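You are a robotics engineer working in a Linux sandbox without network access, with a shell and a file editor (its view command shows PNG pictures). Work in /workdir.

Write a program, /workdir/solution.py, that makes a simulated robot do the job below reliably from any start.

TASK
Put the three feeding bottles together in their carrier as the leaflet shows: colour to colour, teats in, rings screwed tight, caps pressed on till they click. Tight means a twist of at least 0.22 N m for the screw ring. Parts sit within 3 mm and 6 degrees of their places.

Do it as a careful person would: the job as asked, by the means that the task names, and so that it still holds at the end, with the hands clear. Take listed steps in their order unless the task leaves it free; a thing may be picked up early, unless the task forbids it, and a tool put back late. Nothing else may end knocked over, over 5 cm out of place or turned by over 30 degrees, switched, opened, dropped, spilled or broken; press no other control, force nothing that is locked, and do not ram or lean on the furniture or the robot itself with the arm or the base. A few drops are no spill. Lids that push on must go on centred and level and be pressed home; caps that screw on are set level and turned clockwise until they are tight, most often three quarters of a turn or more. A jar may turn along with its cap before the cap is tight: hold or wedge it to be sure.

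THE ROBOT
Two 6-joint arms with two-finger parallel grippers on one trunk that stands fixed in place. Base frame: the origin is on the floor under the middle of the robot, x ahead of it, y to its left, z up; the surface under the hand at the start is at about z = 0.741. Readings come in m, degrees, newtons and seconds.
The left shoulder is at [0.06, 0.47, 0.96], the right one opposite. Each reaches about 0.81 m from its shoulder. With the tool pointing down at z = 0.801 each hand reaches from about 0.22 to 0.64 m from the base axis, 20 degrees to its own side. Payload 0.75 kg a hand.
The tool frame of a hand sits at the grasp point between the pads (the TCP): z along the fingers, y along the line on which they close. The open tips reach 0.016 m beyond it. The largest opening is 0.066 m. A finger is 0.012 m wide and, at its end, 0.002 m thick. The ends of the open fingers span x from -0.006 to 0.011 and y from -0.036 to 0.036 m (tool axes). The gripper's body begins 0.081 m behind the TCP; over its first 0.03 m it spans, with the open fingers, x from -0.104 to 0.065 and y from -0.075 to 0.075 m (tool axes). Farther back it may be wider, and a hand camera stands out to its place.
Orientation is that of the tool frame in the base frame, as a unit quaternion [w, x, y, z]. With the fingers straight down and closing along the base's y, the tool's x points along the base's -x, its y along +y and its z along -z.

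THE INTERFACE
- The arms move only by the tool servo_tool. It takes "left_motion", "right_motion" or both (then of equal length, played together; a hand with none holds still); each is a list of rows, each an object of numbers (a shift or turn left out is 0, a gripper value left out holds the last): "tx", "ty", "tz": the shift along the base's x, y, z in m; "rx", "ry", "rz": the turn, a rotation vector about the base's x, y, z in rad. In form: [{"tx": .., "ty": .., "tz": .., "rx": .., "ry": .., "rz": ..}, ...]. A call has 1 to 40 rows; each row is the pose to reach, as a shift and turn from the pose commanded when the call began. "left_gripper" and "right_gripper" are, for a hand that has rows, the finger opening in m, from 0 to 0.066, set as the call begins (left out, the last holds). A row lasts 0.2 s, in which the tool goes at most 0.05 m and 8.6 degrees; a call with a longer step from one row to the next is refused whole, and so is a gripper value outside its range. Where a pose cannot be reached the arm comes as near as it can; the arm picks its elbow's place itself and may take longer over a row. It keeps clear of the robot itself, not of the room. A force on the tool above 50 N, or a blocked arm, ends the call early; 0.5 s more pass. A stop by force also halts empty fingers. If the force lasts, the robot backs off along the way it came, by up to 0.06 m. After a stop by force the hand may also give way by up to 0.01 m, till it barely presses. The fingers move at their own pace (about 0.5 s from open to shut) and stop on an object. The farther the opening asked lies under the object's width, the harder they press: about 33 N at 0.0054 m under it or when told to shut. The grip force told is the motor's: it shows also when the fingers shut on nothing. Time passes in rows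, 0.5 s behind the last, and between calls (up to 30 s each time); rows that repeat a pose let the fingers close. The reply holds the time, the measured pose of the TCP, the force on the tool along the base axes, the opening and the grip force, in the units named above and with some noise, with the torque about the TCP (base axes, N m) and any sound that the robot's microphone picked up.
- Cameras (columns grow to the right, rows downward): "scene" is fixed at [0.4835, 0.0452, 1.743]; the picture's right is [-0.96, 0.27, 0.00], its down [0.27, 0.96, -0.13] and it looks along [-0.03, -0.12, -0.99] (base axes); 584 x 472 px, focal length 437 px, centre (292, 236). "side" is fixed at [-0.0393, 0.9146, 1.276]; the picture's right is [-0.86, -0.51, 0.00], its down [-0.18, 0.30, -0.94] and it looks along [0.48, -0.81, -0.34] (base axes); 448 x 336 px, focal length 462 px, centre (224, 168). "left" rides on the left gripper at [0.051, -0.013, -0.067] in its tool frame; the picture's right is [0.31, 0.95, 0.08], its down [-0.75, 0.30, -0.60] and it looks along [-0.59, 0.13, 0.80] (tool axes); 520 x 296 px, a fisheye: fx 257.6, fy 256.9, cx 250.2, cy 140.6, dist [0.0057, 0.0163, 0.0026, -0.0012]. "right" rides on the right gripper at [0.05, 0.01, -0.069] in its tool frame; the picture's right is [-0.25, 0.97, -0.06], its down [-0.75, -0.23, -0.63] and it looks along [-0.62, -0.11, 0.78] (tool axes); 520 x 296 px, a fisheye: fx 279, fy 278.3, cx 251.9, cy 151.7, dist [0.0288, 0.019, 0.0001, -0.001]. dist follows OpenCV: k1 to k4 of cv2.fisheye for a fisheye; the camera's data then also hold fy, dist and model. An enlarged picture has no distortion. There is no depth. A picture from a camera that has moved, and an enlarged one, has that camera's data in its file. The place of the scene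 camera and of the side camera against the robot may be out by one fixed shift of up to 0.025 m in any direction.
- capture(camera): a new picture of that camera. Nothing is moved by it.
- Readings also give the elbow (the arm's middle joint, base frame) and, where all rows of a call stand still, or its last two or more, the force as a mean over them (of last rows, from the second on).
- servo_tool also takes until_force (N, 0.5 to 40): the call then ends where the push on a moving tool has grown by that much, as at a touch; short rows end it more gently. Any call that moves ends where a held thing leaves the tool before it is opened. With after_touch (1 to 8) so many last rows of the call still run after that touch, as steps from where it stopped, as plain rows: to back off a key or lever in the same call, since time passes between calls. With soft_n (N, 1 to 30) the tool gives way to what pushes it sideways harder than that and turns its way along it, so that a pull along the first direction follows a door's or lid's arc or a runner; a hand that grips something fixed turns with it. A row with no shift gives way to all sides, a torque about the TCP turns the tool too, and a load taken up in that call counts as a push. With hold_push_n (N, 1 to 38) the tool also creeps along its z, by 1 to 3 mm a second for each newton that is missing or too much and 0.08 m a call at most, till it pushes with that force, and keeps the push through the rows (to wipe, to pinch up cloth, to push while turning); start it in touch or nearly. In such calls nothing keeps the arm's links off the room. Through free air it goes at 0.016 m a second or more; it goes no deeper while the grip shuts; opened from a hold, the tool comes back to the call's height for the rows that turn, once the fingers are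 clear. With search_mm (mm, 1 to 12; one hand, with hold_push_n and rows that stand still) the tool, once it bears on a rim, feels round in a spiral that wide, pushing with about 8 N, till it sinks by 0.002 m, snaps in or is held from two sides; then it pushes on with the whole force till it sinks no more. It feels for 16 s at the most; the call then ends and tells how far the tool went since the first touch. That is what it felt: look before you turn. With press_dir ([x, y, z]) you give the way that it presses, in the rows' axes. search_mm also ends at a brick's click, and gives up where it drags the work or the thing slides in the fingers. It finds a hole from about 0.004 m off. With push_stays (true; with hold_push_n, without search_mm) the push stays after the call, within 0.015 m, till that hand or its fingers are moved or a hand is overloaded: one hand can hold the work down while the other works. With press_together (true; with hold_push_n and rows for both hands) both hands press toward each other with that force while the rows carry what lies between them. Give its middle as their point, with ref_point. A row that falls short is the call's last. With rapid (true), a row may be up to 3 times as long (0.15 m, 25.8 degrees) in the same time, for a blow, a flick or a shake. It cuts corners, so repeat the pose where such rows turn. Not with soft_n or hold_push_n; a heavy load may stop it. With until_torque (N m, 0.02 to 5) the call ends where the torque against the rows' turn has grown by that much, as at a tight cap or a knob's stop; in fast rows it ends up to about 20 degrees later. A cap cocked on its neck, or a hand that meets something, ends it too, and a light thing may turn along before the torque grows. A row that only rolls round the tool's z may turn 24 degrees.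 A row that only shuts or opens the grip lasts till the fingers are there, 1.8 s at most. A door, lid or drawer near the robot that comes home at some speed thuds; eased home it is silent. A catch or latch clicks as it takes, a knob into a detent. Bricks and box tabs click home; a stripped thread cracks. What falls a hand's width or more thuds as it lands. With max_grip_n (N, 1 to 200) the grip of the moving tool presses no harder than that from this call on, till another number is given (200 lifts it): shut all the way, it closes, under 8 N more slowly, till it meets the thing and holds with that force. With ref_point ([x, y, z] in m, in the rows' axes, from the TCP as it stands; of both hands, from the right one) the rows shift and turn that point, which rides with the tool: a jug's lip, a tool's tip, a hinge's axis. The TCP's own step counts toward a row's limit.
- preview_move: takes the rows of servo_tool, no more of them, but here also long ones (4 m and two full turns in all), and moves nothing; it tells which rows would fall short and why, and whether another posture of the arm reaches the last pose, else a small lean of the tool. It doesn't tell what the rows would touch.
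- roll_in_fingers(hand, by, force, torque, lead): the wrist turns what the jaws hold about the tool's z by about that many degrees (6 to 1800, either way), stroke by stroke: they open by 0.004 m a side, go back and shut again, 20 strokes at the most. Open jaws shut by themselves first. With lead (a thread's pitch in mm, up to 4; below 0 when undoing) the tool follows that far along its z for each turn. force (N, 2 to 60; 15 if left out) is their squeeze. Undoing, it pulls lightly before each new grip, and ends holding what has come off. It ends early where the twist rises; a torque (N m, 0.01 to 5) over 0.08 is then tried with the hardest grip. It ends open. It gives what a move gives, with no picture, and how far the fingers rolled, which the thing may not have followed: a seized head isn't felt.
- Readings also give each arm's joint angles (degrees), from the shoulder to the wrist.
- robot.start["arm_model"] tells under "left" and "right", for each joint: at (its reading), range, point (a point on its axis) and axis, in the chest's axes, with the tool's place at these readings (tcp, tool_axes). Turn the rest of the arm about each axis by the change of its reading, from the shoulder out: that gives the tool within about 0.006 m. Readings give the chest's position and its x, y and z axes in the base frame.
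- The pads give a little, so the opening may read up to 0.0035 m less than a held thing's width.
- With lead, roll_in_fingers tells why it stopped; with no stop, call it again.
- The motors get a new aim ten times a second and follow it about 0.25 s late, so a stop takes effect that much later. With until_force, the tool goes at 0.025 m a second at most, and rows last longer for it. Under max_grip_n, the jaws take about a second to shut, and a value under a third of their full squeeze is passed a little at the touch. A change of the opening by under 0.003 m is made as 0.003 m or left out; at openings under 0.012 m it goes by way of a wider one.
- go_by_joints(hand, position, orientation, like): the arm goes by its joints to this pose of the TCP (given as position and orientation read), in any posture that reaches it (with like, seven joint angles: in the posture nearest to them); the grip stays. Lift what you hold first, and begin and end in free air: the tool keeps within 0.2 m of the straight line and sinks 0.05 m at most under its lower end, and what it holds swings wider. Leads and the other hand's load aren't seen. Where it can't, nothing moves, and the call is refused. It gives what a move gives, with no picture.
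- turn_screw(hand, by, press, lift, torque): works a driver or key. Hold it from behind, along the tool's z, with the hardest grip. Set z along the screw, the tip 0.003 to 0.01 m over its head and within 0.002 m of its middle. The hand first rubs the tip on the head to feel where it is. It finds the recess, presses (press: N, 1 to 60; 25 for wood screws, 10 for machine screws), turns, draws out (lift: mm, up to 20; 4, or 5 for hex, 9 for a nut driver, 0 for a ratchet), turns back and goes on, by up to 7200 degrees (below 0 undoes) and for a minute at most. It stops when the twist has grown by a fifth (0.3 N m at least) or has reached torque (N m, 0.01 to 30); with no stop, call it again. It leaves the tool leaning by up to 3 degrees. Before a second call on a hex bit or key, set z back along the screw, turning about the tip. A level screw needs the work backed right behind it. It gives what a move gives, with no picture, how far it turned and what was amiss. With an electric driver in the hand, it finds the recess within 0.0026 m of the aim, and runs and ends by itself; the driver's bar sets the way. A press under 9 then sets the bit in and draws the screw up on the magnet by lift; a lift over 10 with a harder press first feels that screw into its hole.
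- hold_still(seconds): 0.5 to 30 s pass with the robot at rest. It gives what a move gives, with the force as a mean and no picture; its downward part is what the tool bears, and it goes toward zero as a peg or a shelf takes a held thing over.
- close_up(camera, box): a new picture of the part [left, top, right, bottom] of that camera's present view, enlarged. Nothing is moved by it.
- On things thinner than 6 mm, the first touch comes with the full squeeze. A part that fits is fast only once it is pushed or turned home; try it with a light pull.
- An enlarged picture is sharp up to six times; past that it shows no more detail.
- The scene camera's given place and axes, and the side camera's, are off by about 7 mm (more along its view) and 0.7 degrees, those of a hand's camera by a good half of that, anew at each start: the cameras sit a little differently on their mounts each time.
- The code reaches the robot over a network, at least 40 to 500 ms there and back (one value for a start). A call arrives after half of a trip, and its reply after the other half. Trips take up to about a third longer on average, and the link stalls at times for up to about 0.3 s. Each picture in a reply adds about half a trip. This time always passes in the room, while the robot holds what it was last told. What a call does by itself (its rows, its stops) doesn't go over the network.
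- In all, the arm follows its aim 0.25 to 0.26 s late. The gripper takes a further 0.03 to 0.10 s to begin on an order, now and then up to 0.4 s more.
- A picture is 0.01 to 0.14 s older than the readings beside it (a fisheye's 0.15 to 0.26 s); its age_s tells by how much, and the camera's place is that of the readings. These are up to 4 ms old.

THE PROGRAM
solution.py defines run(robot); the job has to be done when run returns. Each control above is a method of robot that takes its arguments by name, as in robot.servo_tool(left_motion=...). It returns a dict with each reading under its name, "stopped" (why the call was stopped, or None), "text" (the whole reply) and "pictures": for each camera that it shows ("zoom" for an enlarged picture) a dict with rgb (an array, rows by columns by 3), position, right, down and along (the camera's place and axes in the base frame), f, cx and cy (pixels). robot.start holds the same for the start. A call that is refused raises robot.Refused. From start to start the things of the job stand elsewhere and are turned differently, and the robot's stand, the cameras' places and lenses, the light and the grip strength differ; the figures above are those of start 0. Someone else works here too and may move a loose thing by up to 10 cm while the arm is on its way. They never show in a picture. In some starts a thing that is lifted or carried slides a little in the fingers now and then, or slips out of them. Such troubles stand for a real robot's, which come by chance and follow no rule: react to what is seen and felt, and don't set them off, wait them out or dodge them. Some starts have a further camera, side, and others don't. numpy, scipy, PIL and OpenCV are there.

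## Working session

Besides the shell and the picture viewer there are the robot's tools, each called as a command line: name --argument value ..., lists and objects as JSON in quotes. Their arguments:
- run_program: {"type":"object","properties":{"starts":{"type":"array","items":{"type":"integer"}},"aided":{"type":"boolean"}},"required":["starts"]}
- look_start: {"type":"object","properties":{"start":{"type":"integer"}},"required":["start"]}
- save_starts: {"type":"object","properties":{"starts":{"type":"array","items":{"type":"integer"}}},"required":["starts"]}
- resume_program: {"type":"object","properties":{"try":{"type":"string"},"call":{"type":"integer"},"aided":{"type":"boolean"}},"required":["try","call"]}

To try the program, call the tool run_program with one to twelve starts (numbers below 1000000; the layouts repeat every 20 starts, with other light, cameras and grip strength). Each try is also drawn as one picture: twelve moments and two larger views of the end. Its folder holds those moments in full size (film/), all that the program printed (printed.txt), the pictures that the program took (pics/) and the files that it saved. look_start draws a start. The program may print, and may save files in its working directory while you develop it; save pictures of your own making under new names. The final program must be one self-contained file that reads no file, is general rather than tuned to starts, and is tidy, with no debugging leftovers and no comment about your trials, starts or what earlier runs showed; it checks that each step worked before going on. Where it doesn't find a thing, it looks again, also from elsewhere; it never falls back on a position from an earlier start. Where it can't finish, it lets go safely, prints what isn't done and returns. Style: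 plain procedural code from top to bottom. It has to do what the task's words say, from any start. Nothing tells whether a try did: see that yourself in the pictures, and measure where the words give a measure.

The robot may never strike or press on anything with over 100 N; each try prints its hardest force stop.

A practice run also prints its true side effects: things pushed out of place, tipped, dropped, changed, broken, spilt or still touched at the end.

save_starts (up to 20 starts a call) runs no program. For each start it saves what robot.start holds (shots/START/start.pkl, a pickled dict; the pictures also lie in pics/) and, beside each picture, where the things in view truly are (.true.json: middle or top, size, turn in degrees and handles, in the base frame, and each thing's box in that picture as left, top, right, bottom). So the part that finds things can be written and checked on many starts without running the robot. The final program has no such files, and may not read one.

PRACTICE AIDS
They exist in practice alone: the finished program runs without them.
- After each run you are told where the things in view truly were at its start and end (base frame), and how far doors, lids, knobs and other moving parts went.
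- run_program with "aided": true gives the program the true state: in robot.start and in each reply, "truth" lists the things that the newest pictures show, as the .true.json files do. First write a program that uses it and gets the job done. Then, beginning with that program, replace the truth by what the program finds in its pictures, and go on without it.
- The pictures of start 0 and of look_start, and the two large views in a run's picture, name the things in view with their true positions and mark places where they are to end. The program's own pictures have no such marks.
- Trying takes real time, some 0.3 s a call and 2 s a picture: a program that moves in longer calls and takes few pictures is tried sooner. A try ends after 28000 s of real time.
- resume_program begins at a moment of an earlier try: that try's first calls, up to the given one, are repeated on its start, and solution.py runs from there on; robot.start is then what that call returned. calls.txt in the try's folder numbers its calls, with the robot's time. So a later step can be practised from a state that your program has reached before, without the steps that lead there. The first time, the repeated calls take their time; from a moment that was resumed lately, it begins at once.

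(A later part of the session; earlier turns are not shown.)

```bash
cd /workdir && cat src/p6* src/p7*
```

```text
# ---------------------------------------------------------------- room to move

HAND_BOXES = np.array([[[-104, -75, -112], [66, 75, -81]], [[-135, -75, -260], [66, 75, -112]]]) * MM
HAND_POINTS = np.vstack([np.column_stack(grid(*map(np.linspace, *box, (8, 7, 2)))) for box in HAND_BOXES])
CAMERA_RADIUS = 17 * MM
TRAY_RIM = 11 * MM
LEAFLET_SLOPE = 1.45
ELBOW_ROOM = 20 * MM


def leaflet_points(job):
    """Points of the leaflet, which slopes up and away from its foot."""
    cells, eye, origin = CELLS[::3, ::3][job.table.leaflet[::3, ::3]], job.overview.pose[:3, 3], job.carrier.pose[:3, 3]
    if len(cells) < 20:
        return np.zeros((0, 3))
    distances = norm(cells - origin, axis=1)
    foot = cells[distances < distances.min() + 0.03].mean(0)
    away = (foot - origin) / norm(foot - origin)
    behind = (cells - origin) @ away - distances.min() + 0.01
    along = LEAFLET_SLOPE * behind / (eye[2] - LEAFLET_SLOPE * (eye - cells) @ away)
    points = cells + along[:, None] * (eye - cells)
    return points[(behind > 0) & (norm(points - foot, axis=1) < 0.42)]


def skin_points(job, things):
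    return np.vstack([np.zeros((0, 3)), *(apply(thing.pose, job.size * thing.shape.skin) for thing in things)])


def headroom(arm, points, floor):
    """How far each set of points is clear of a floor at this height, and of the stand that bears the arms."""
    beyond = points - (ROUGH_BASE + arm.errors[6:9] + STAND_EDGE)
    return np.minimum(points[..., 2] - floor, np.maximum(beyond[..., 0], beyond[..., 2]) - 10 * MM).min(-1)


def hand_things(job, arm, gaps):
    """The fingers, at one gap or several, and what they hold, in the tool's frame."""
    held = [make_thing(arm.held.kind, "white", arm.hold)] if arm.held else []
    return [finger for gap in np.atleast_1d(gaps) for finger in fingers(job, np.eye(4), gap)] + held


def crowding(job, arm, tools, gap, touching=None):
    """For each tool pose, how badly the hand and what it holds lack room: 0 with room enough, 1 in touch.
    The fingers and what they hold may touch the things named, and then also the table."""
    others = [thing for thing in job.things if thing is not arm.held and thing not in (touching or [])]
    points = np.vstack([job.leaflet, skin_points(job, job.trays + others)])
    middle = tools[:, :3, 3].mean(0)
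    near = norm(points - middle, axis=1) < norm(tools[:, :3, 3] - middle, axis=1).max() + 0.24
    points = apply(inv(tools), np.vstack([points[near], middle - Z])).astype(np.float32)
    everything = np.concatenate([points, apply(inv(tools), skin_points(job, touching or []))], 1)
    camera = camera_in_tool(arm)[:3, 3]
    rooms = [norm(everything - camera, axis=-1).min(1) - CAMERA_RADIUS,
             headroom(arm, apply(tools, camera[None]), TRAY_FLOOR) - CAMERA_RADIUS,
             headroom(arm, apply(tools, HAND_POINTS), TRAY_FLOOR),
             *(np.maximum(low - everything, everything - high).max(-1).min(1) for low, high in HAND_BOXES)]
    for thing in hand_things(job, arm, gap):
        skin = apply(tools, skin_points(job, [thing]))
        rooms += [distance_to_thing(job, thing, points).min(1), ELBOW_ROOM + 4 * skin[..., 2].min(1),
                  headroom(arm, skin, TRAY_RIM if touching is None else -ELBOW_ROOM)]
    return (np.maximum(1 - np.array(rooms) / ELBOW_ROOM, 0) ** 3).sum(0)


def within_reach(arm, pose):
    """The pose, drawn in toward the shoulder as far as it takes to reach it."""
    inward = -turn(Z, bearing(pose[:3, 3] - arm.shoulder))[:3, 0]
    poses = shift(np.outer(np.arange(0, 0.3, 4 * MM), inward)) @ pose
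    return poses[np.argmax(strain(arm, poses) < 0.9)]


def best_of(job, arm, tools, costs, gap, touching=None):
    """The best of the tool poses, once their costs are raised by their strain and their lack of room."""
    rolls = joints_for(arm, tools)[:, 5]
    costs = costs + strain(arm, tools) + 0.03 * abs(rolls - joints_now(job, arm)[5]) + (abs(rolls) > 160 * DEG)
    best = Record(cost=np.inf, arm=arm, index=0, tool=tools[0])
    for batch in np.array_split(np.argsort(costs), len(costs) // 40 + 1)[:20]:
        if costs[batch[0]] < best.cost:
            totals = costs[batch] + 4 * crowding(job, arm, tools[batch], gap, touching)
            if totals.min() < best.cost:
                best.cost, best.index = totals.min(), batch[totals.argmin()]
                best.tool = tools[best.index]
    return best


def travel(job, arm, goal, gap=None):
    """Takes the hand to the goal, over whatever stands in the way; an empty hand takes on the gap."""
    gap = None if arm.held else gap
    ends = tool_now(job, arm), goal
    best = Record(cost=np.inf)
    for height in np.arange(min(end[2, 3] for end in ends), 0.34, 0.03):
        route = [within_reach(arm, raised(end, height - end[2, 3])) for end in ends if height > end[2, 3]] + [goal]
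        path = path_through(arm, [ends[0], *route], 0.02)
        lengths = norm(np.diff(np.vstack([ends[0][:3, 3], path[:, :3, 3]]), axis=0), axis=1) + 3 * MM
        lack = lengths @ crowding(job, arm, path, max(gap or 0, gap_now(job, arm)))
        if 20 * lack + lengths.sum() < best.cost:
            best = Record(cost=20 * lack + lengths.sum(), route=route, lack=lack)
        if lengths.sum() >= best.cost:
            break
    if best.lack > 0.004: print('      travel lack %.3f' % best.lack)  #D
    go(job, arm, best.route, 0.03 if arm.held else 0.04, gap=gap)


def sight_share(job, arm, tools, thing, gap):
    """For each tool pose, how much of a thing the hand's camera sees."""
    points = skin_points(job, [thing])
    points = points[::len(points) // 30]
    lens = Record(**{**vars(arm.last_view), "pose": camera_in_tool(arm)})
    local = apply(inv(tools), points)
    rays = unit(lens.pose[:3, 3] - local)
    others = [other for other in job.things if other not in (thing, arm.held, job.carrier, *stack_under(job, thing))]
    seen = (in_picture(lens, pixels(lens, local)).ravel()
            & unblocked(job, np.vstack(local), np.vstack(rays), hand_things(job, arm, gap))
            & unblocked(job, np.tile(points, (len(tools), 1)), np.vstack(rays @ inv(tools[:, :3, :3])), others))
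    return seen.reshape(len(tools), -1).mean(1)


def viewpoint(job, arm, anchor, thing, gap):
    """A pose a little back from the anchor, with room enough, from which the hand's camera sees most of a thing."""
    *offsets, tilts = grid([-0.03, 0, 0.025, 0.05, 0.09, 0.14], [0, -0.04, 0.04, -0.08, 0.08],
                           [-0.03, -0.055, -0.085], np.array([0, 20, 40]) * DEG)
    offsets = np.column_stack(offsets)
    tools = anchor @ turn(Y, tilts) @ shift(offsets)
    costs = (4 * norm(offsets * [1.5, 1.5, 1], axis=1) + 0.5 * tilts
             + 3 * np.maximum(0.95 - sight_share(job, arm, tools, thing, gap), 0) ** 1.5)
    return best_of(job, arm, tools, costs, gap).tool


# ---------------------------------------------------------------- where to grip and where to work

POCKET_FLOOR = 8 * MM
# What a part is set on, and how far up that it comes to rest.
SEATS = {"teat": ("bottle", 90.3 * MM), "ring": ("bottle", 93.5 * MM), "cap": ("ring", 17 * MM)}
QUARTERS = ALL_ROUND[::6]
TILTS = np.r_[0, 8, 16, 23, 29, 35, 42, 52, 62, 69, 90:181:15, -16, -29, -42, -52, -62, -69, -90:-180:-15] * DEG
CARRIER_WALLS = [*shift(np.column_stack(grid([-113, -39, 39, 113], 0, 22)) * MM) @ QUARTERS[1],
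                 *shift(np.column_stack(grid([-78, 0, 78], [-35.5, 35.5], 22)) * MM)]
# Sites are where the fingertips may grip, each set with its cost; spins are the turns that leave a thing alike.
GRIPS = {
    "carrier": Record(sites=[(wall @ QUARTERS[::2], 8 * norm(wall[:2, 3])) for wall in CARRIER_WALLS],
                      spins=QUARTERS[:1], opening=0.045, force=200, least=0.006, width=0.024, soft=False),
    "bottle": Record(sites=[(raised(QUARTERS, 58 * MM), 0), (raised(ALL_ROUND, 88 * MM), 2)],
                     spins=QUARTERS, opening=0.066, force=200, least=0.028, width=0.052, soft=False),
    "teat": Record(sites=[(raised(ALL_ROUND, 32 * MM), 0)],
                   spins=ALL_ROUND, opening=0.035, force=9, least=0.003, width=0.0112, soft=True),
    "ring": Record(sites=[(raised(ALL_ROUND, 8.5 * MM), 0), (raised(ALL_ROUND, 18 * MM), 0.6)],
                   spins=ALL_ROUND, opening=0.066, force=200, least=0.034, width=0.051, soft=False),
    "cap": Record(sites=[(raised(ALL_ROUND, 11 * MM), 0), (raised(ALL_ROUND, 17 * MM), 0.2)],
                  spins=ALL_ROUND, opening=0.066, force=11, least=0.034, width=0.0497, soft=True),
}
REGRASP_COST = 1.5


def part_of(job, kind, pocket):
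    return next(part for part in job.parts if (part.kind, part.pocket) == (kind, pocket))


def scaled(job, poses):
    return shift((job.size - 1) * poses[..., :3, 3]) @ poses


def seat_of(job, part):
    """The pose in which a part is to be let go."""
    if part.kind == "bottle":
        place = (COLOURS.index(part.pocket) - 1) * POCKET_PITCH * MM * X + POCKET_FLOOR * Z
        return job.carrier.pose @ shift(job.size * place)
    kind, height = SEATS[part.kind]
    return part_of(job, kind, part.pocket).pose @ shift(job.size * height * Z)


def gripping(sites, tilts):
    """The tool poses that grip at sites, closing along their y, tilted about it from straight down their z."""
    return sites @ turn(Y, np.pi - tilts) @ shift(-PAD)


def reach_cost(arm, points, tilts):
    """How awkward it is for an arm to get to points with the best of these outward tilts."""
    sites = shift(points) @ turn(Z, bearing(points - arm.shoulder))
    return np.min([strain(arm, gripping(sites, tilt)) + tilt ** 2 for tilt in tilts], axis=0)


def nearest_arm(job, thing):
    return min(job.arms, key=lambda arm: norm((thing.pose[:3, 3] - arm.shoulder)[:2]))


def too_steep(thing, tilts):
    """Whether the hand is tilted too far against a thing's axis to put the thing on its place."""
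    return abs(tilts) > (47 if thing.kind in ("bottle", "carrier") else 75) * DEG


def plan_grasp(job, thing, target, arms):
    """The arm and the tool pose that take a thing most easily and, if possible, also set it down at the target."""
    grip = GRIPS[thing.kind]
    sites = scaled(job, np.vstack([poses for poses, _ in grip.sites]))
    costs = np.concatenate([np.full(len(poses), cost) for poses, cost in grip.sites])
    numbers, tilts = grid(range(len(sites)), TILTS)
    holds = gripping(sites[numbers], tilts)
    tools = thing.pose @ holds
    costs = costs[numbers] + (tilts ** 2 + (np.pi - lean(tools)) ** 2) / 2 + 9 * (lean(tools) < 115 * DEG)
    holds, tools, tilts, costs = (values[costs < 9] for values in (holds, tools, tilts, costs))
    plans = []
    for arm in arms:
        placings = raised(target, 0.04) @ grip.spins[:, None] @ holds
        rolls = joints_for(arm, placings)[..., 5] - joints_for(arm, tools)[:, 5]
        later = (strain(arm, placings) + 9 * (abs(rolls) > np.pi)).min(0) + 9 * too_steep(thing, tilts)
        if thing is job.carrier:
            later += 4 * crowding(job, arm, target @ holds, grip.opening, [thing])
        else:
            later = np.minimum(later, REGRASP_COST) + np.minimum(strain(arm, raised(tools, 0.06)), 2) / 2
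        plans.append(best_of(job, arm, tools, costs + later, [grip.opening, job.size * grip.width],
                             [thing, *stack_under(job, thing)]))
    plan = min(plans, key=lambda plan: plan.cost)
    print('   grasp', plan.arm.side, 'cost %.2f tilt %.0f strain %.2f crowd %.2f' % (plan.cost, 180 - lean(plan.tool) / DEG, strain(plan.arm, plan.tool), crowding(job, plan.arm, plan.tool[None], grip.opening, [thing])[0]), 'site %.0f' % ((inv(thing.pose) @ plan.tool @ shift(PAD))[2, 3] * 1000), (joints_for(plan.arm, plan.tool) / DEG).round())  #D
    if plan.cost > 9:
        raise Setback(f"no hand can get at the {name_of(thing)}")
    return plan.arm, plan.tool


def stack_under(job, part):
    """The other parts that are aboard in the same pocket."""
    return [other for other in job.things if other.aboard and other.pocket == part.pocket and other is not part]


def plan_rest(job, arm):
    """A pose on a free spot of the table for the held part: upright if the hand can do that,
    or else lying so that the next grasp can come from its top's side."""
    part, grip = arm.held, GRIPS[arm.held.kind]
    spots = CELLS[::8, ::8][smoothed(job.table.bare, cv2.MORPH_ERODE, 0.1)[::8, ::8]]
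    room = distance_to_feet(job, job.trays + [thing for thing in job.things if thing is not part], spots)
    near = np.flatnonzero((room > 0.05) & (norm(spots - arm.shoulder * [1, 1, 0], axis=1) < 0.56))
    if not near.size:
        raise Setback(f"there is no free spot for the {name_of(part)}")
    leans = np.r_[0, TUMBLED_LEANS[part.kind]] * DEG
    attitudes = turn(Y, leans)[:, None] @ grip.spins
    attitudes = attitudes[range(len(leans)), lean(attitudes @ inv(arm.hold)).argmax(1)]
    spot, heading, rest = grid(near, range(len(ALL_ROUND)), range(len(leans)))
    places = shift(spots[spot]) @ ALL_ROUND[heading]
    tools = places @ resting(job, part, attitudes)[rest] @ inv(arm.hold)
    next_tools = gripping(raised(places, 0.04), -45 * DEG * (leans[rest] > 0))
    costs = (2 * leans[rest] + (np.pi - lean(tools)) ** 2 / 2 + np.minimum(strain(arm, next_tools), 3)
             + 20 * np.maximum(0.12 - room[spot], 0) + norm(spots[spot] - part.pose[:3, 3], axis=1))
    return best_of(job, arm, tools, costs, grip.opening, []).tool @ arm.hold


def work_cost(job, poses):
    """For each pose of the carrier, how awkward the work that is left would be there."""
    tops = apply(poses, job.size * (np.outer([-1, 0, 1], POCKET_PITCH * MM * X) + 0.16 * Z))
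    bringers = [arm for arm in job.arms if any(part.pocket and nearest_arm(job, part) is arm for part in job.things)]
    costs = [reach_cost(arm, tops, TILTS[:4]) for arm in bringers]
    costs.append(np.min([reach_cost(arm, tops, [0]) for arm in job.arms if arm.mounted], axis=0))
    return np.max(costs, axis=(0, 2))


def slide_way(job):
    """The poses through which the carrier slides, past the trays, to a bare spot where the work is easy."""
    carrier = job.carrier
    under = distance_to_thing(job, carrier, CELLS + 0.01 * Z) < 0.03
    free = (job.table.bare | under) & (floor_at(job, CELLS) == 0) & (CELLS[..., 0] > STAND_EDGE[0] + 0.025)
    free = smoothed(free, cv2.MORPH_ERODE, 0.03)
    depths = CELL * cv2.distanceTransform((~free).astype(np.uint8), cv2.DIST_L2, 3)
    offsets = CELLS[::3, ::3][free[::3, ::3]] - carrier.pose[:3, 3]
    places, angles = grid(np.flatnonzero(norm(offsets, axis=1) < 0.45), np.arange(-90, 91, 15) * DEG)
    costs = (work_cost(job, shift(offsets[places]) @ carrier.pose @ turn(Z, angles))
             + 0.5 * norm(offsets[places], axis=1) + 0.1 * abs(angles))
    chosen = np.argsort(costs)[:800]
    shares = np.linspace(0, 1, 13)[1:, None]
    ways = shift(shares[..., None] * offsets[places[chosen]]) @ carrier.pose @ turn(Z, shares ** 2 * angles[chosen])
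    intrusions = at_cells(depths, apply(ways, job.size * carrier.shape.skin[::4])).max(-1)
    best = np.argmin(costs[chosen] + 10 * intrusions.max(0) + 40 * intrusions[-1])
    print('   slide', offsets[places[chosen[best]]][:2] * 1000, round(angles[chosen[best]] / DEG), 'work %.2f' % work_cost(job, ways[-1:, best])[0], 'overlap', (intrusions[:, best] * 1000).round())  #D
    return ways[:, best]


# ---------------------------------------------------------------- finding everything

PARKINGS = np.array([55, 88, 0, 50]) * DEG
# Looks over the table with a hand: share of the way from the parts to the carrier, tilt out and aside, roll, range.
OVERLOOKS = ((0.3, 0, 0, 0, 0.22), (0.6, 0, 0, -100, 0.22), (0.6, -15, 20, -30, 0.22), (0.3, 30, 0, 0, 0.22),
             (0.3, 15, -20, 40, 0.24), (0.6, 0, 0, 110, 0.22), (0.6, 30, 20, -20, 0.28), (0.3, 0, -20, -60, 0.3))
CARRIER_LOOKS = ((1, 0, 0, 0, 0.22), (1, 20, -15, -70, 0.24), (1, 0, 0, -150, 0.22), (1, -10, 20, 60, 0.24),
                 (1, 0, 0, 130, 0.28))


def park(job, arm, angle=PARKINGS[0]):
    """Draws the hand back to beside its shoulder."""
    inward = turn(Z, -np.sign(arm.shoulder[1]) * angle)
    pose = shift(ROUGH_BASE + arm.shoulder) @ inward @ shift([0.17, 0, 0.03]) @ turn(Y, np.pi)
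    if norm((tool_now(job, arm) - pose)[:3, 3]) > 0.05:
        travel(job, arm, pose)


def make_way_for(job, arm):
    park(job, job.arms[arm.side == "left"])


def overlooks(job, arm, things, looks):
    """Views of the hand's camera from all sides over these things and the carrier."""
    make_way_for(job, arm)
    halves = np.array_split([thing.pose[:3, 3] * [1, 1, 0] for thing in things], min(2, len(things)))
    for number, (share, tilt, aside, roll, distance) in enumerate(looks):
        aim = (1 - share) * halves[number * len(halves) // len(looks)].mean(0) + share * job.carrier.pose[:3, 3]
        attitude = (turn(Z, bearing(aim - arm.shoulder)) @ turn(X, aside * DEG) @ turn(Y, np.pi - tilt * DEG)
                    @ turn(Z, roll * DEG))
        ahead = apply(arm.mount, np.outer(np.arange(distance, 1, 0.01), [0, -0.25, 1]))
        tools = shift(aim + 0.02 * Z) @ attitude @ shift(-ahead)
        travel(job, arm, within_reach(arm, tools[np.argmax(tools[:, 2, 3] > 0.17)]))
        view = hand_view(job, arm)
        cells = CELLS[(norm(CELLS - aim, axis=-1) < 0.25) & ~job.table.leaflet]
        view.cells = cells[in_picture(view, pixels(view, cells))]
        yield view


def looks_around(job):
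    """Sets of views to search in: the scene camera's with the arms parked one way or another, then the hands'."""
    for angle in PARKINGS:
        for arm in job.arms:
            park(job, arm, angle)
        look_from_above(job)
        if len(job.trays) == 2 or angle == PARKINGS[-1]:
            yield enlarged_views(job)
    for arm in job.arms:
        known = [thing for thing in missing(job) if thing.pose is not None] or job.things
        if arm.mounted and not arm.held:
            yield from ([view] for view in overlooks(job, arm, known, OVERLOOKS))


def guess_size(job, views):
    """A first measure of how large the things are, against their shapes."""
    for kind, doubt in (("ring", 0.05), ("carrier", 0.02)):
        found = search(job, views, kind, len(missing(job, kind)), STANDING[kind], doubt)
        job.size *= np.mean([probe.larger for probe in found] or [1])


def cargo(job):
    return [part for part in job.parts if part.aboard]


def align_carrier(job, view):
    return refit(job, view, [job.carrier, *cargo(job)], job.carrier.pose,
                 [4, 4, 0, 0, 0, 2], [15, 15, 0, 0, 0, 10])


def find_carrier(job, views):
    """Finds the carrier where it was, or else anywhere; the parts aboard go with it."""
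    before = job.carrier.pose
    if before is not None:
        view = min(views, key=lambda view: off_centre(view, before[None, :3, 3]))
        if align_carrier(job, view) > SURE_SUPPORT:
            job.things += [job.carrier, *cargo(job)]
            return
    before = job.carrier.pose
    find_missing(job, views, "carrier", STANDING["carrier"])
    if job.carrier in job.things:
        for part in cargo(job):
            part.pose = job.carrier.pose @ inv(before) @ part.pose
        job.things += cargo(job)


def survey(job):
    """Finds anew everything that isn't in a hand; returns the views that it took."""
    if resumed(job): return  #D
    seen = []
    for views in looks_around(job):
        if not seen:
            job.things = [arm.held for arm in job.arms if arm.held]
        if not (seen or job.views):
            guess_size(job, views)
        seen += views
        if missing(job, "carrier"):
            find_carrier(job, views)
        for kind in ("ring", "teat", "bottle", "cap"):
            if not any(part.tumbled for part in missing(job, kind)):
                find_missing(job, views, kind, STANDING[kind])
        for kind in TUMBLED_LEANS if job.views else ():
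            for part in missing(job, kind):
                part.tumbled = True
            find_missing(job, views, kind, any_attitude(kind))
        print(' missing', [(t.kind, t.colour) for t in missing(job)])  #D
        if not missing(job):
            break
    if missing(job, "carrier"):
        raise Setback("the carrier is nowhere to be seen")
    if len(job.calibrations) < 2 and not cargo(job):
        job.leaflet = leaflet_points(job)
    return seen


def calibrate(job, views, looks):
    """Measures where the scene camera and each arm that has work to do truly stand, from a survey's views and from
    looks with the hands. The views of earlier calibrations count too, with the things where they stood then."""
    for view in views:
        view.flow = camera_flow(job, view, np.eye(4))
        note_sightings(job, view, 3)
    adjust(job, job.views + views)
    for arm in job.arms:
        own = [part for part in job.things if part.pocket and nearest_arm(job, part) is arm]
        for view in overlooks(job, arm, own, looks) if own else ():
            arm.mounted = arm.mounted or mount_camera(job, view)
            if register(job, view):
                views.append(view)
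                adjust(job, job.views + views)
        if own and not (arm.mounted and 2 * sum(view.arm is arm for view in views) >= len(looks)):
            raise Setback(f"the {arm.side} hand's pictures don't match the scene camera's")
    for reach in (3, 2):
        for view in views:
            note_sightings(job, view, reach)
        adjust(job, job.views + views)
    landmarks = {id(thing): Record(**vars(thing)) for thing in job.things}
    for view in views:
        for line in view.sightings:
            line.thing = landmarks[id(line.thing)]
    job.views += views
    job.calibrations.append(looks)
    note_calibration(job)  #D
```

```bash
cd /workdir && cat src/p8* src/p9*
```

```text
# ---------------------------------------------------------------- picking and placing

CREEP = 7 * MM
TOUCH = 3.5
# Heights in mm over its place from which a part is lowered, at which it is looked at once more, and when it is down.
ENTRIES = {"bottle": (62, 38, 6), "teat": (40, 16, 2.8), "ring": (52, 16, 4), "cap": (44, 16, 2.3)}


def descend(job, arm, goal):
    """Lowers the tool in short steps, each of which also works off most of the sideways miss that the joints'
    friction leaves, for as long as the tool follows. Returns how far above the goal it ends."""
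    way = (tool_now(job, arm) - goal)[2, 3]
    if way > 22 * MM or arm.lagging[1] <= 0:
        go(job, arm, [raised(goal, min(10 * MM, 0.6 * way))], CREEP)
    ordered = (tool_now(job, arm) - goal)[2, 3]
    for _ in range(15):
        miss = ((tool_now(job, arm) - goal) @ (arm.hold if arm.held else shift(PAD)))[:3, 3]
        note_step_down(job, arm, miss)  #D
        if job.reading[arm.side + "_wrist_force"][2] < TOUCH:
            ordered = max(ordered, miss[2] - 3 * MM)
        drop = min(5 * MM, miss[2], ordered + 3 * MM, ordered + 7 * MM - miss[2])
        if drop < 1 * MM:
            break
        ordered -= drop
        if servo(job, arm, [np.r_[np.clip(-0.7 * miss[:2], -1.5 * MM, 1.5 * MM), -drop, 0, 0, 0]])["stopped"]:
            raise Setback(f"the {arm.side} arm was stopped: {job.reading['stopped']}")
    print()  #D
    return miss[2]


def close_on(job, arm, thing):
    grip = GRIPS[thing.kind]
    set_gap(job, arm, 0, grip.force)
    print('      gap %.1f force %.0f' % (gap_now(job, arm) * 1000, job.reading[arm.side + '_grip_force']))  #D
    if not grip.least < gap_now(job, arm) < job.size * grip.width + 3 * MM:
        raise Setback(f"the fingers shut to {gap_now(job, arm) / MM:.0f} mm at the {name_of(thing)}")


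def settle_attitude(job, view, part):
    """Tries a part that has tumbled in every attitude, and keeps the one that fits the view best."""
    middle, fits = middle_of(job, part), []
    for part.pose in resting(job, part, any_attitude(part.kind)):
        part.pose = shift((middle - middle_of(job, part)) * [1, 1, 0] + floor_at(job, middle) * Z) @ part.pose
        support = support_of(fit(job, view, [part], shift(middle_of(job, part)), spread_of([4, 4, 1, 2, 2, 10])))
        fits.append((support + 0.05 * (lean(part.pose) < 10 * DEG), part.pose))
    print('      attitudes', sorted([(round(float(s), 2), round(lean(p) / DEG)) for s, p in fits])[::-1][:6])  #D
    part.pose, part.tumbled = max(fits, key=lambda pair: pair[0])[1], False


def look_at_loose(job, view, thing):
    if thing.tumbled:
        settle_attitude(job, view, thing)
    if thing.aboard or lean(thing.pose) > 0.1 * DEG:
        doubts = [3, 3, 1, 3, 3, 5], [6, 6, 5, 15, 15, 15]
    else:
        doubts = [3, 3, 0, 0, 0, 5 * thing.shape.angular], [6, 6, 0, 0, 0, 10 * thing.shape.angular]
    if refit(job, view, [thing], shift(middle_of(job, thing)), *doubts) < FAIR_SUPPORT + 0.1:
        thing.tumbled = thing is not job.carrier and not thing.aboard
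        raise Setback(f"the {name_of(thing)} isn't where it was")


def drawn_back(job, tool, thing):
    """The tool pose from which the fingers go round a thing, and to which they leave it."""
    depth = PAD[2] - apply(inv(tool), skin_points(job, [thing]))[:, 2].min()
    return tool @ shift(-np.clip(depth + 0.02, 0.04, 0.06) * Z)


def take_hold(job, thing, target):
    """Grips a thing, if possible in such a way that it can be brought to the target; returns the arm that holds it."""
    for _ in range(1 + thing.tumbled):
        arm, tool = plan_grasp(job, thing, target, [arm for arm in job.arms if arm.mounted])
        hold, opening = inv(tool) @ thing.pose, GRIPS[thing.kind].opening
        make_way_for(job, arm)
        travel(job, arm, viewpoint(job, arm, drawn_back(job, tool, thing) @ shift(0.02 * Z), thing, opening), opening)
        look_at_loose(job, hand_view(job, arm), thing)
    if not thing.shape.angular:
        thing.pose = thing.pose @ turn(Z, bearing((inv(thing.pose) @ tool @ hold)[:3, 0]))
    tool = thing.pose @ inv(hold)
    go(job, arm, [drawn_back(job, tool, thing), tool @ shift(-0.022 * Z)], 2 * CREEP)
    go(job, arm, [tool], CREEP)
    note_move(job, arm, tool)  #D
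    if norm((tool_now(job, arm) - tool)[:3, 3]) > 7 * MM:
        raise Setback(f"the {arm.side} hand stopped short of the {name_of(thing)}")
    close_on(job, arm, thing)
    arm.held, arm.hold = thing, inv(tool_now(job, arm)) @ thing.pose
    arm.hold[1, 3] = hold[1, 3]
    return arm


def pick_up(job, part):
    arm = take_hold(job, part, seat_of(job, part))
    rise = ENTRIES[part.kind][0] * MM if part.aboard else 0.03
    part.aboard, part.turned, part.twists, job.sounds = False, 0.0, [0.0], ""
    go(job, arm, [raised(tool_now(job, arm), rise)], 2 * CREEP)
    return arm


def release(job, arm):
    relax(job, arm)
    thing, arm.held = arm.held, None
    set_gap(job, arm, GRIPS[thing.kind].opening)
    go(job, arm, [drawn_back(job, tool_now(job, arm), thing)], 2 * CREEP)


def look_at_hold(job, arm):
    """Sees how the held thing sits in the fingers, which squeeze it if it is soft; returns the view."""
    view, tool, thing = hand_view(job, arm), tool_now(job, arm), arm.held
    grip = GRIPS[thing.kind]
    if gap_now(job, arm) < grip.least:
        raise Setback(f"the {name_of(thing)} has left the fingers")
    squeeze = min(gap_now(job, arm) / (job.size * grip.width) + 0.04, 1) if grip.soft else 1
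    squeezed = inv(arm.hold) @ np.diag([1, squeeze, 1, 1]) @ arm.hold
    thing.pose = tool @ arm.hold @ squeezed
    between_pads = tool @ shift(PAD) @ turn(Y, np.arctan2(arm.hold[0, 2], arm.hold[2, 2]))
    support = refit(job, view, [thing], between_pads,
                    [1, 0.7, 1, 1, 2, 0.5], [4, 0.7, 5, 1, 4, 0.5], [6, 1, 8, 4, 20, 8])
    thing.pose = thing.pose @ inv(squeezed)
    if support < FAIR_SUPPORT:
        raise Setback(f"the {name_of(thing)} doesn't sit in the fingers as it should")
    arm.hold = inv(tool) @ thing.pose
    return view


def look_at_seat(job, view, part):
    """Fits the carrier, and then what stands in the part's pocket, as far as the view shows them."""
    if shows(job, view, job.carrier) and align_carrier(job, view) < FAIR_SUPPORT:
        raise Setback("the carrier isn't where it was")
    stack = [other for other in cargo(job) if other.pocket == part.pocket]
    if any(shows(job, view, other) for other in stack):
        refit(job, view, stack, stack[0].pose, [1, 1, 0.7, 0.4, 0.4, 0])
        for line in outlines(job, view, stack[-1:], 80):
            find_edges(job, view, line, 4)
            print('      top %.2f share %.2f' % (line.support, line.share))  #D
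            if line.share > 0.5 and line.support < 0.7 * FAIR_SUPPORT:
                line.thing.done = False
                raise Setback(f"the {name_of(line.thing)} isn't where it was")


def plan_placing(job, arm):
    """The easiest tool pose that has the held part on its place."""
    part, grip = arm.held, GRIPS[arm.held.kind]
    tools = seat_of(job, part) @ grip.spins @ inv(arm.hold)
    plan = best_of(job, arm, tools, np.minimum(strain(arm, raised(tools, 0.05)), 2), grip.opening,
                   [job.carrier, *stack_under(job, part)])
    print('   place cost %.2f' % plan.cost, (joints_for(arm, plan.tool) / DEG).round())  #D
    return plan


def set_down(job, arm):
    """Sets the held part down on a free spot of the table."""
    part, target = arm.held, plan_rest(job, arm)
    print('   set down at', (target[:3, 3] * 1000).round(), 'lean %.0f' % (lean(target) / DEG))  #D
    make_way_for(job, arm)
    travel(job, arm, raised(target, 0.04) @ inv(arm.hold))
    descend(job, arm, raised(target, -2 * MM) @ inv(arm.hold))
    release(job, arm)
    part.pose = shift((part.pose - target)[:3, 3] * [1, 1, 0]) @ target


def fetch(job, part):
    """Gets a part into a hand such that it can be put on; that may take setting it down and gripping it anew."""
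    for arm in job.arms:
        if arm.held not in (None, part):
            set_down(job, arm)
    for _ in range(5):
        arm = next((arm for arm in job.arms if arm.held), None) or pick_up(job, part)
        look_at_hold(job, arm)
        by_the_neck = part.kind == "bottle" and gap_now(job, arm) < 0.85 * job.size * GRIPS["bottle"].width
        if not (by_the_neck or too_steep(part, np.pi - lean(arm.hold)) or plan_placing(job, arm).cost > 5):
            return arm
        set_down(job, arm)
    raise Setback(f"the {name_of(part)} can't be gripped the right way")


def lower_to_seat(job, arm, part):
    """Lowers the held part, guided by a look from afar and one from close by; tells whether it came right down."""
    entry, near, down = np.array(ENTRIES[part.kind]) * MM
    under = [job.carrier, *stack_under(job, part)]
    spin = inv(seat_of(job, part)) @ plan_placing(job, arm).tool @ arm.hold

    def over(height):
        return raised(seat_of(job, part), height) @ spin @ inv(arm.hold)

    travel(job, arm, viewpoint(job, arm, over(entry - 0.03), under[-1], gap_now(job, arm)))
    look_at_seat(job, look_at_hold(job, arm), part)
    travel(job, arm, over(entry))
    descend(job, arm, over(near))
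    look_at_seat(job, look_at_hold(job, arm), part)
    if part.kind != "bottle" or descend(job, arm, over(near / 2)) < 4 * MM:
        descend(job, arm, over(-1 * MM))
    look_at_hold(job, arm)
    miss = inv(seat_of(job, part)) @ part.pose
    print('      down', (miss[:3, 3] * 1000).round(1), 'lean %.1f' % (lean(miss) / DEG))  #D
    if clicked(job) or miss[2, 3] < down and lean(miss) < 6 * DEG:
        return True
    go(job, arm, [raised(tool_now(job, arm), entry - miss[2, 3])], CREEP)
    return False


def put_on(job, arm, part):
    """Sets the held part into its pocket or on its bottle."""
    make_way_for(job, arm)
    if not any(lower_to_seat(job, arm, part) for _ in range(3)):
        set_down(job, arm)
        raise Setback(f"the {name_of(part)} doesn't go down to its place")
    release(job, arm)
    part.aboard, part.pose = True, seat_of(job, part)


def sits_right(job, arm, part):
    """Looks whether a part that is aboard sits centred, level and far enough down."""
    make_way_for(job, arm)
    tool = tool_now(job, arm)
    top = point_of(job, part, part.shape.height)
    if norm(tool[:3, 3] - top) > 0.08:
        tool = upright_over(arm, top, 0)
    travel(job, arm, viewpoint(job, arm, shift(top - tool[:3, 3]) @ tool @ shift(-PAD), part, 0.066), 0.066)
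    view = hand_view(job, arm)
    if shows(job, view, job.carrier) and align_carrier(job, view) < 0.7 * FAIR_SUPPORT:
        raise Setback("the carrier isn't where it was")
    if refit(job, view, [part], shift(middle_of(job, part)),
             [2, 2, 2, 3, 3, 2], [3, 3, 3, 8, 8, 3], [5, 5, 5, 15, 15, 5]) < FAIR_SUPPORT:
        part.aboard, part.tumbled = False, True
        raise Setback(f"the {name_of(part)} isn't on its place")
    miss = inv(seat_of(job, part)) @ part.pose
    print('      miss', (miss[:3, 3] * 1000).round(1), 'lean %.1f' % (lean(miss) / DEG))  #D
    return norm(miss[:2, 3]) < 3.5 * MM and miss[2, 3] < 3 * MM and lean(miss) < 6 * DEG


def bring_carrier_near(job):
    """Slides the carrier to where the hands can work on all three pockets. It is too heavy to lift."""
    way = slide_way(job)
    arm = take_hold(job, job.carrier, way[-1])
    for stretch in np.split(way, 3):
        go(job, arm, stretch @ inv(arm.hold), 2 * CREEP)
        note_move(job, arm, stretch[-1] @ inv(arm.hold), true_of(job, job.carrier))  #D
    release(job, arm)


# ---------------------------------------------------------------- screwing and pressing

ROLL_LIMIT = 166 * DEG
THREAD_PITCH = 3 * MM
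LEAST_TURN = 270 * DEG
# Twists as the wrist reads them, which is about 0.04 N m more than the ring gets.
SNUG_TWIST, SURE_TWIST, TIGHT_TWIST = 0.16, 0.3, 0.38


def upright_over(arm, point, roll):
    """The tool straight down, with its fingertips round a point and its last joint at this roll."""
    tool = shift(point + PAD[2] * Z) @ turn(Y, np.pi)
    return tool @ turn(Z, roll - joints_for(arm, tool)[5])


def upright_arm(job, part):
    """The arm that comes straight down on a part most easily; one that is there already is preferred."""
    top = point_of(job, part, 0.06)
    return min((arm for arm in job.arms if arm.mounted),
               key=lambda arm: reach_cost(arm, top, [0]) + 0.5 * norm(tool_now(job, arm)[:3, 3] - top))


def bear_down(job, arm, axis, push, by=0.0):
    """Pushes down along a vertical axis while turning clockwise by an angle; returns how far the hand has turned."""
    roll = joints_now(job, arm)[5]
    by = min(by, ROLL_LIMIT - roll)
    height = tool_now(job, arm)[2, 3] - PAD[2] - THREAD_PITCH * by / (360 * DEG)
    go(job, arm, [upright_over(arm, np.r_[axis[:2], height], roll + by)], push=push)
    note_move(job, arm, upright_over(arm, axis, joints_now(job, arm)[5]), 'push %d roll %.0f' % (push, joints_now(job, arm)[5] / DEG))  #D
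    return joints_now(job, arm)[5] - roll


def is_tight(ring):
    """Whether the last two readings of the twist are well beyond what is asked, or many of them surely so."""
    return sum(ring.twists[-2:]) > 2 * TIGHT_TWIST or sum(ring.twists[-8:]) > 8 * SURE_TWIST


def screwed_down(job, ring):
    """Where a ring sits after the turns that it has had."""
    return raised(seat_of(job, ring), -THREAD_PITCH * min(ring.turned / (360 * DEG), 2.5))


def turn_ring(job, arm, ring, axis):
    """One stroke with the gripped ring. As the twist grows the steps shorten, and the hand bears down harder
    so that the carrier doesn't turn along."""
    gap = gap_now(job, arm)
    while joints_now(job, arm)[5] < ROLL_LIMIT - 5 * DEG and not is_tight(ring):
        push = 7 + 3 * sum(twist > SNUG_TWIST for twist in ring.twists[-7:])
        step = np.clip(110 * (SURE_TWIST - ring.twists[-1]), 2.5, 30) * DEG
        ring.turned += bear_down(job, arm, axis, push, step)
        ring.twists.append(job.reading[arm.side + "_torque"][2])
        ring.pose = screwed_down(job, ring)
        if norm(tool_now(job, arm)[:3, 3] - PAD[2] * Z - axis) > 7 * MM or gap_now(job, arm) < gap - 2.5 * MM:
            break


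def screw_tight(job, ring):
    """Screws a ring down, stroke by stroke, until the twist shows that it is tight."""
    arm = upright_arm(job, ring)
    make_way_for(job, arm)
    travel(job, arm, upright_over(arm, point_of(job, ring, 0.055), -ROLL_LIMIT), 0.066)
    for _ in range(6):
        look_at_seat(job, hand_view(job, arm), ring)
        axis = point_of(job, ring, 8 * MM)
        if descend(job, arm, upright_over(arm, axis, -ROLL_LIMIT)) > 4 * MM:
            raise Setback(f"the fingers don't get down round the {name_of(ring)}")
        close_on(job, arm, ring)
        turn_ring(job, arm, ring, axis)
        relax(job, arm)
        set_gap(job, arm, 0.066)
        print('      turned %.0f' % (ring.turned / DEG), true_of(job, ring))  #D
        if is_tight(ring):
            break
        go(job, arm, [upright_over(arm, axis + 10 * MM * Z, -ROLL_LIMIT)])
    go(job, arm, [raised(tool_now(job, arm), 0.045)], 2 * CREEP)
    if not is_tight(ring):
        ring.turned = 0.0
        raise Setback(f"the {name_of(ring)} turns without getting tight")
    if ring.turned < LEAST_TURN:
        ring.twists = [0.0]
        raise Setback(f"the {name_of(ring)} sticks after only {ring.turned / DEG:.0f} degrees")


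def press_home(job, cap):
    """Presses on a cap's top with the fingertips, harder and harder, until it clicks."""
    arm = upright_arm(job, cap)
    make_way_for(job, arm)
    roll = joints_now(job, arm)[5]
    travel(job, arm, upright_over(arm, point_of(job, cap, cap.shape.height + 0.025), roll), 0.066)
    look_at_seat(job, hand_view(job, arm), cap)
    axis = point_of(job, cap, cap.shape.height) - PAD[0] * tool_now(job, arm)[:3, 0]
    set_gap(job, arm, 0.013)
    descend(job, arm, upright_over(arm, axis + 2 * MM * Z, roll))
    for push in range(6, 42, 5):
        bear_down(job, arm, axis, push)
        if clicked(job):
            break
    relax(job, arm)
    go(job, arm, [raised(tool_now(job, arm), 0.02)], 2 * CREEP)
    if not clicked(job) or not sits_right(job, arm, cap):
        raise Setback(f"the {name_of(cap)} hasn't clicked home")


def clicked(job):
    return "snap" in job.sounds or "click" in job.sounds


# ---------------------------------------------------------------- the job

MOST_SETBACKS = 16


def make_job(robot):
    job = Record(robot=robot, reading=robot.start, chance=np.random.default_rng(0), sounds="",
                 arms=[make_arm(robot.start, side) for side in ("left", "right")],
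                 errors=np.zeros(36), size=1.0, views=[], calibrations=[], things=[], trays=[],
                 leaflet=np.zeros((0, 3)), carrier=make_thing("carrier", "white", None),
                 parts=[make_thing(kind, PLAIN.get(kind, colour), None, colour)
                        for kind, colour in product(("bottle", "teat", "ring", "cap"), COLOURS)])
    job.arms[0].errors, job.arms[1].errors, job.scene_errors = np.split(job.errors, [15, 30])
    return job


def fit_part(job, part):
    """Puts one part on its place and makes it fast. One that is nowhere on the table may have fallen on its place."""
    if part not in job.things:
        part.pose, part.aboard, part.tumbled = seat_of(job, part), True, False
        job.things.append(part)
    if not (part.aboard and (part.turned or clicked(job) or sits_right(job, upright_arm(job, part), part))):
        arm = fetch(job, part)
        put_on(job, arm, part)
        if not sits_right(job, arm, part):
            raise Setback(f"the {name_of(part)} sits askew")
    part.pose = screwed_down(job, part)
    if part.kind == "ring":
        screw_tight(job, part)
    if part.kind == "cap":
        press_home(job, part)
    part.done, job.sounds = True, ""


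def work(job):
    """Finds the things and does what is left to do, in the leaflet's order."""
    if OVERLOOKS not in job.calibrations:
        calibrate(job, survey(job), OVERLOOKS)
    views = survey(job)
    if CARRIER_LOOKS not in job.calibrations:
        note_step(job, 'carrier')  #D
        for bearable in (0.5, 0.7, 1):
            if work_cost(job, job.carrier.pose[None])[0] > bearable:
                bring_carrier_near(job)
                views = survey(job)
        calibrate(job, views, CARRIER_LOOKS)
    for part in job.parts:
        if not part.done:
            note_step(job, name_of(part))  #D
            fit_part(job, part)


def back_off(job):
    """Takes the hands out of touch; a hand keeps a thing only if its fingers still show that it is there."""
    for arm in job.arms:
        if arm.held and gap_now(job, arm) < GRIPS[arm.held.kind].least:
            job.things.remove(arm.held)
            arm.held.tumbled, arm.held = True, None
        if arm.held is job.carrier:
            arm.held = None
        tool = tool_now(job, arm)
        if tool[2, 3] < 0.2:
            relax(job, arm)
            if not arm.held:
                set_gap(job, arm, min(gap_now(job, arm) + 0.02, 0.066))
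            move(job, arm, [within_reach(arm, raised(tool, 0.04))], 2 * CREEP)


def let_go(job):
    """Puts down what the hands still hold, and takes them clear."""
    for arm in job.arms:
        try:
            if arm.held:
                set_down(job, arm)
            park(job, arm)
        except (Setback, job.robot.Refused) as setback:
            print(f"While clearing the {arm.side} hand: {setback}")


def run(robot):
    job = make_job(robot)
    job = resume(job)  #D
    for _ in range(MOST_SETBACKS):
        try:
            work(job)
            break
        except (Setback, robot.Refused) as setback:
            print(f"Setback: {setback}")
            if note_setback(job): break  #D
            back_off(job)
    let_go(job)
    undone = [name_of(part) for part in job.parts if not part.done]
    print("Not done: " + ", ".join(undone) if undone else "All three bottles are put together.")
```

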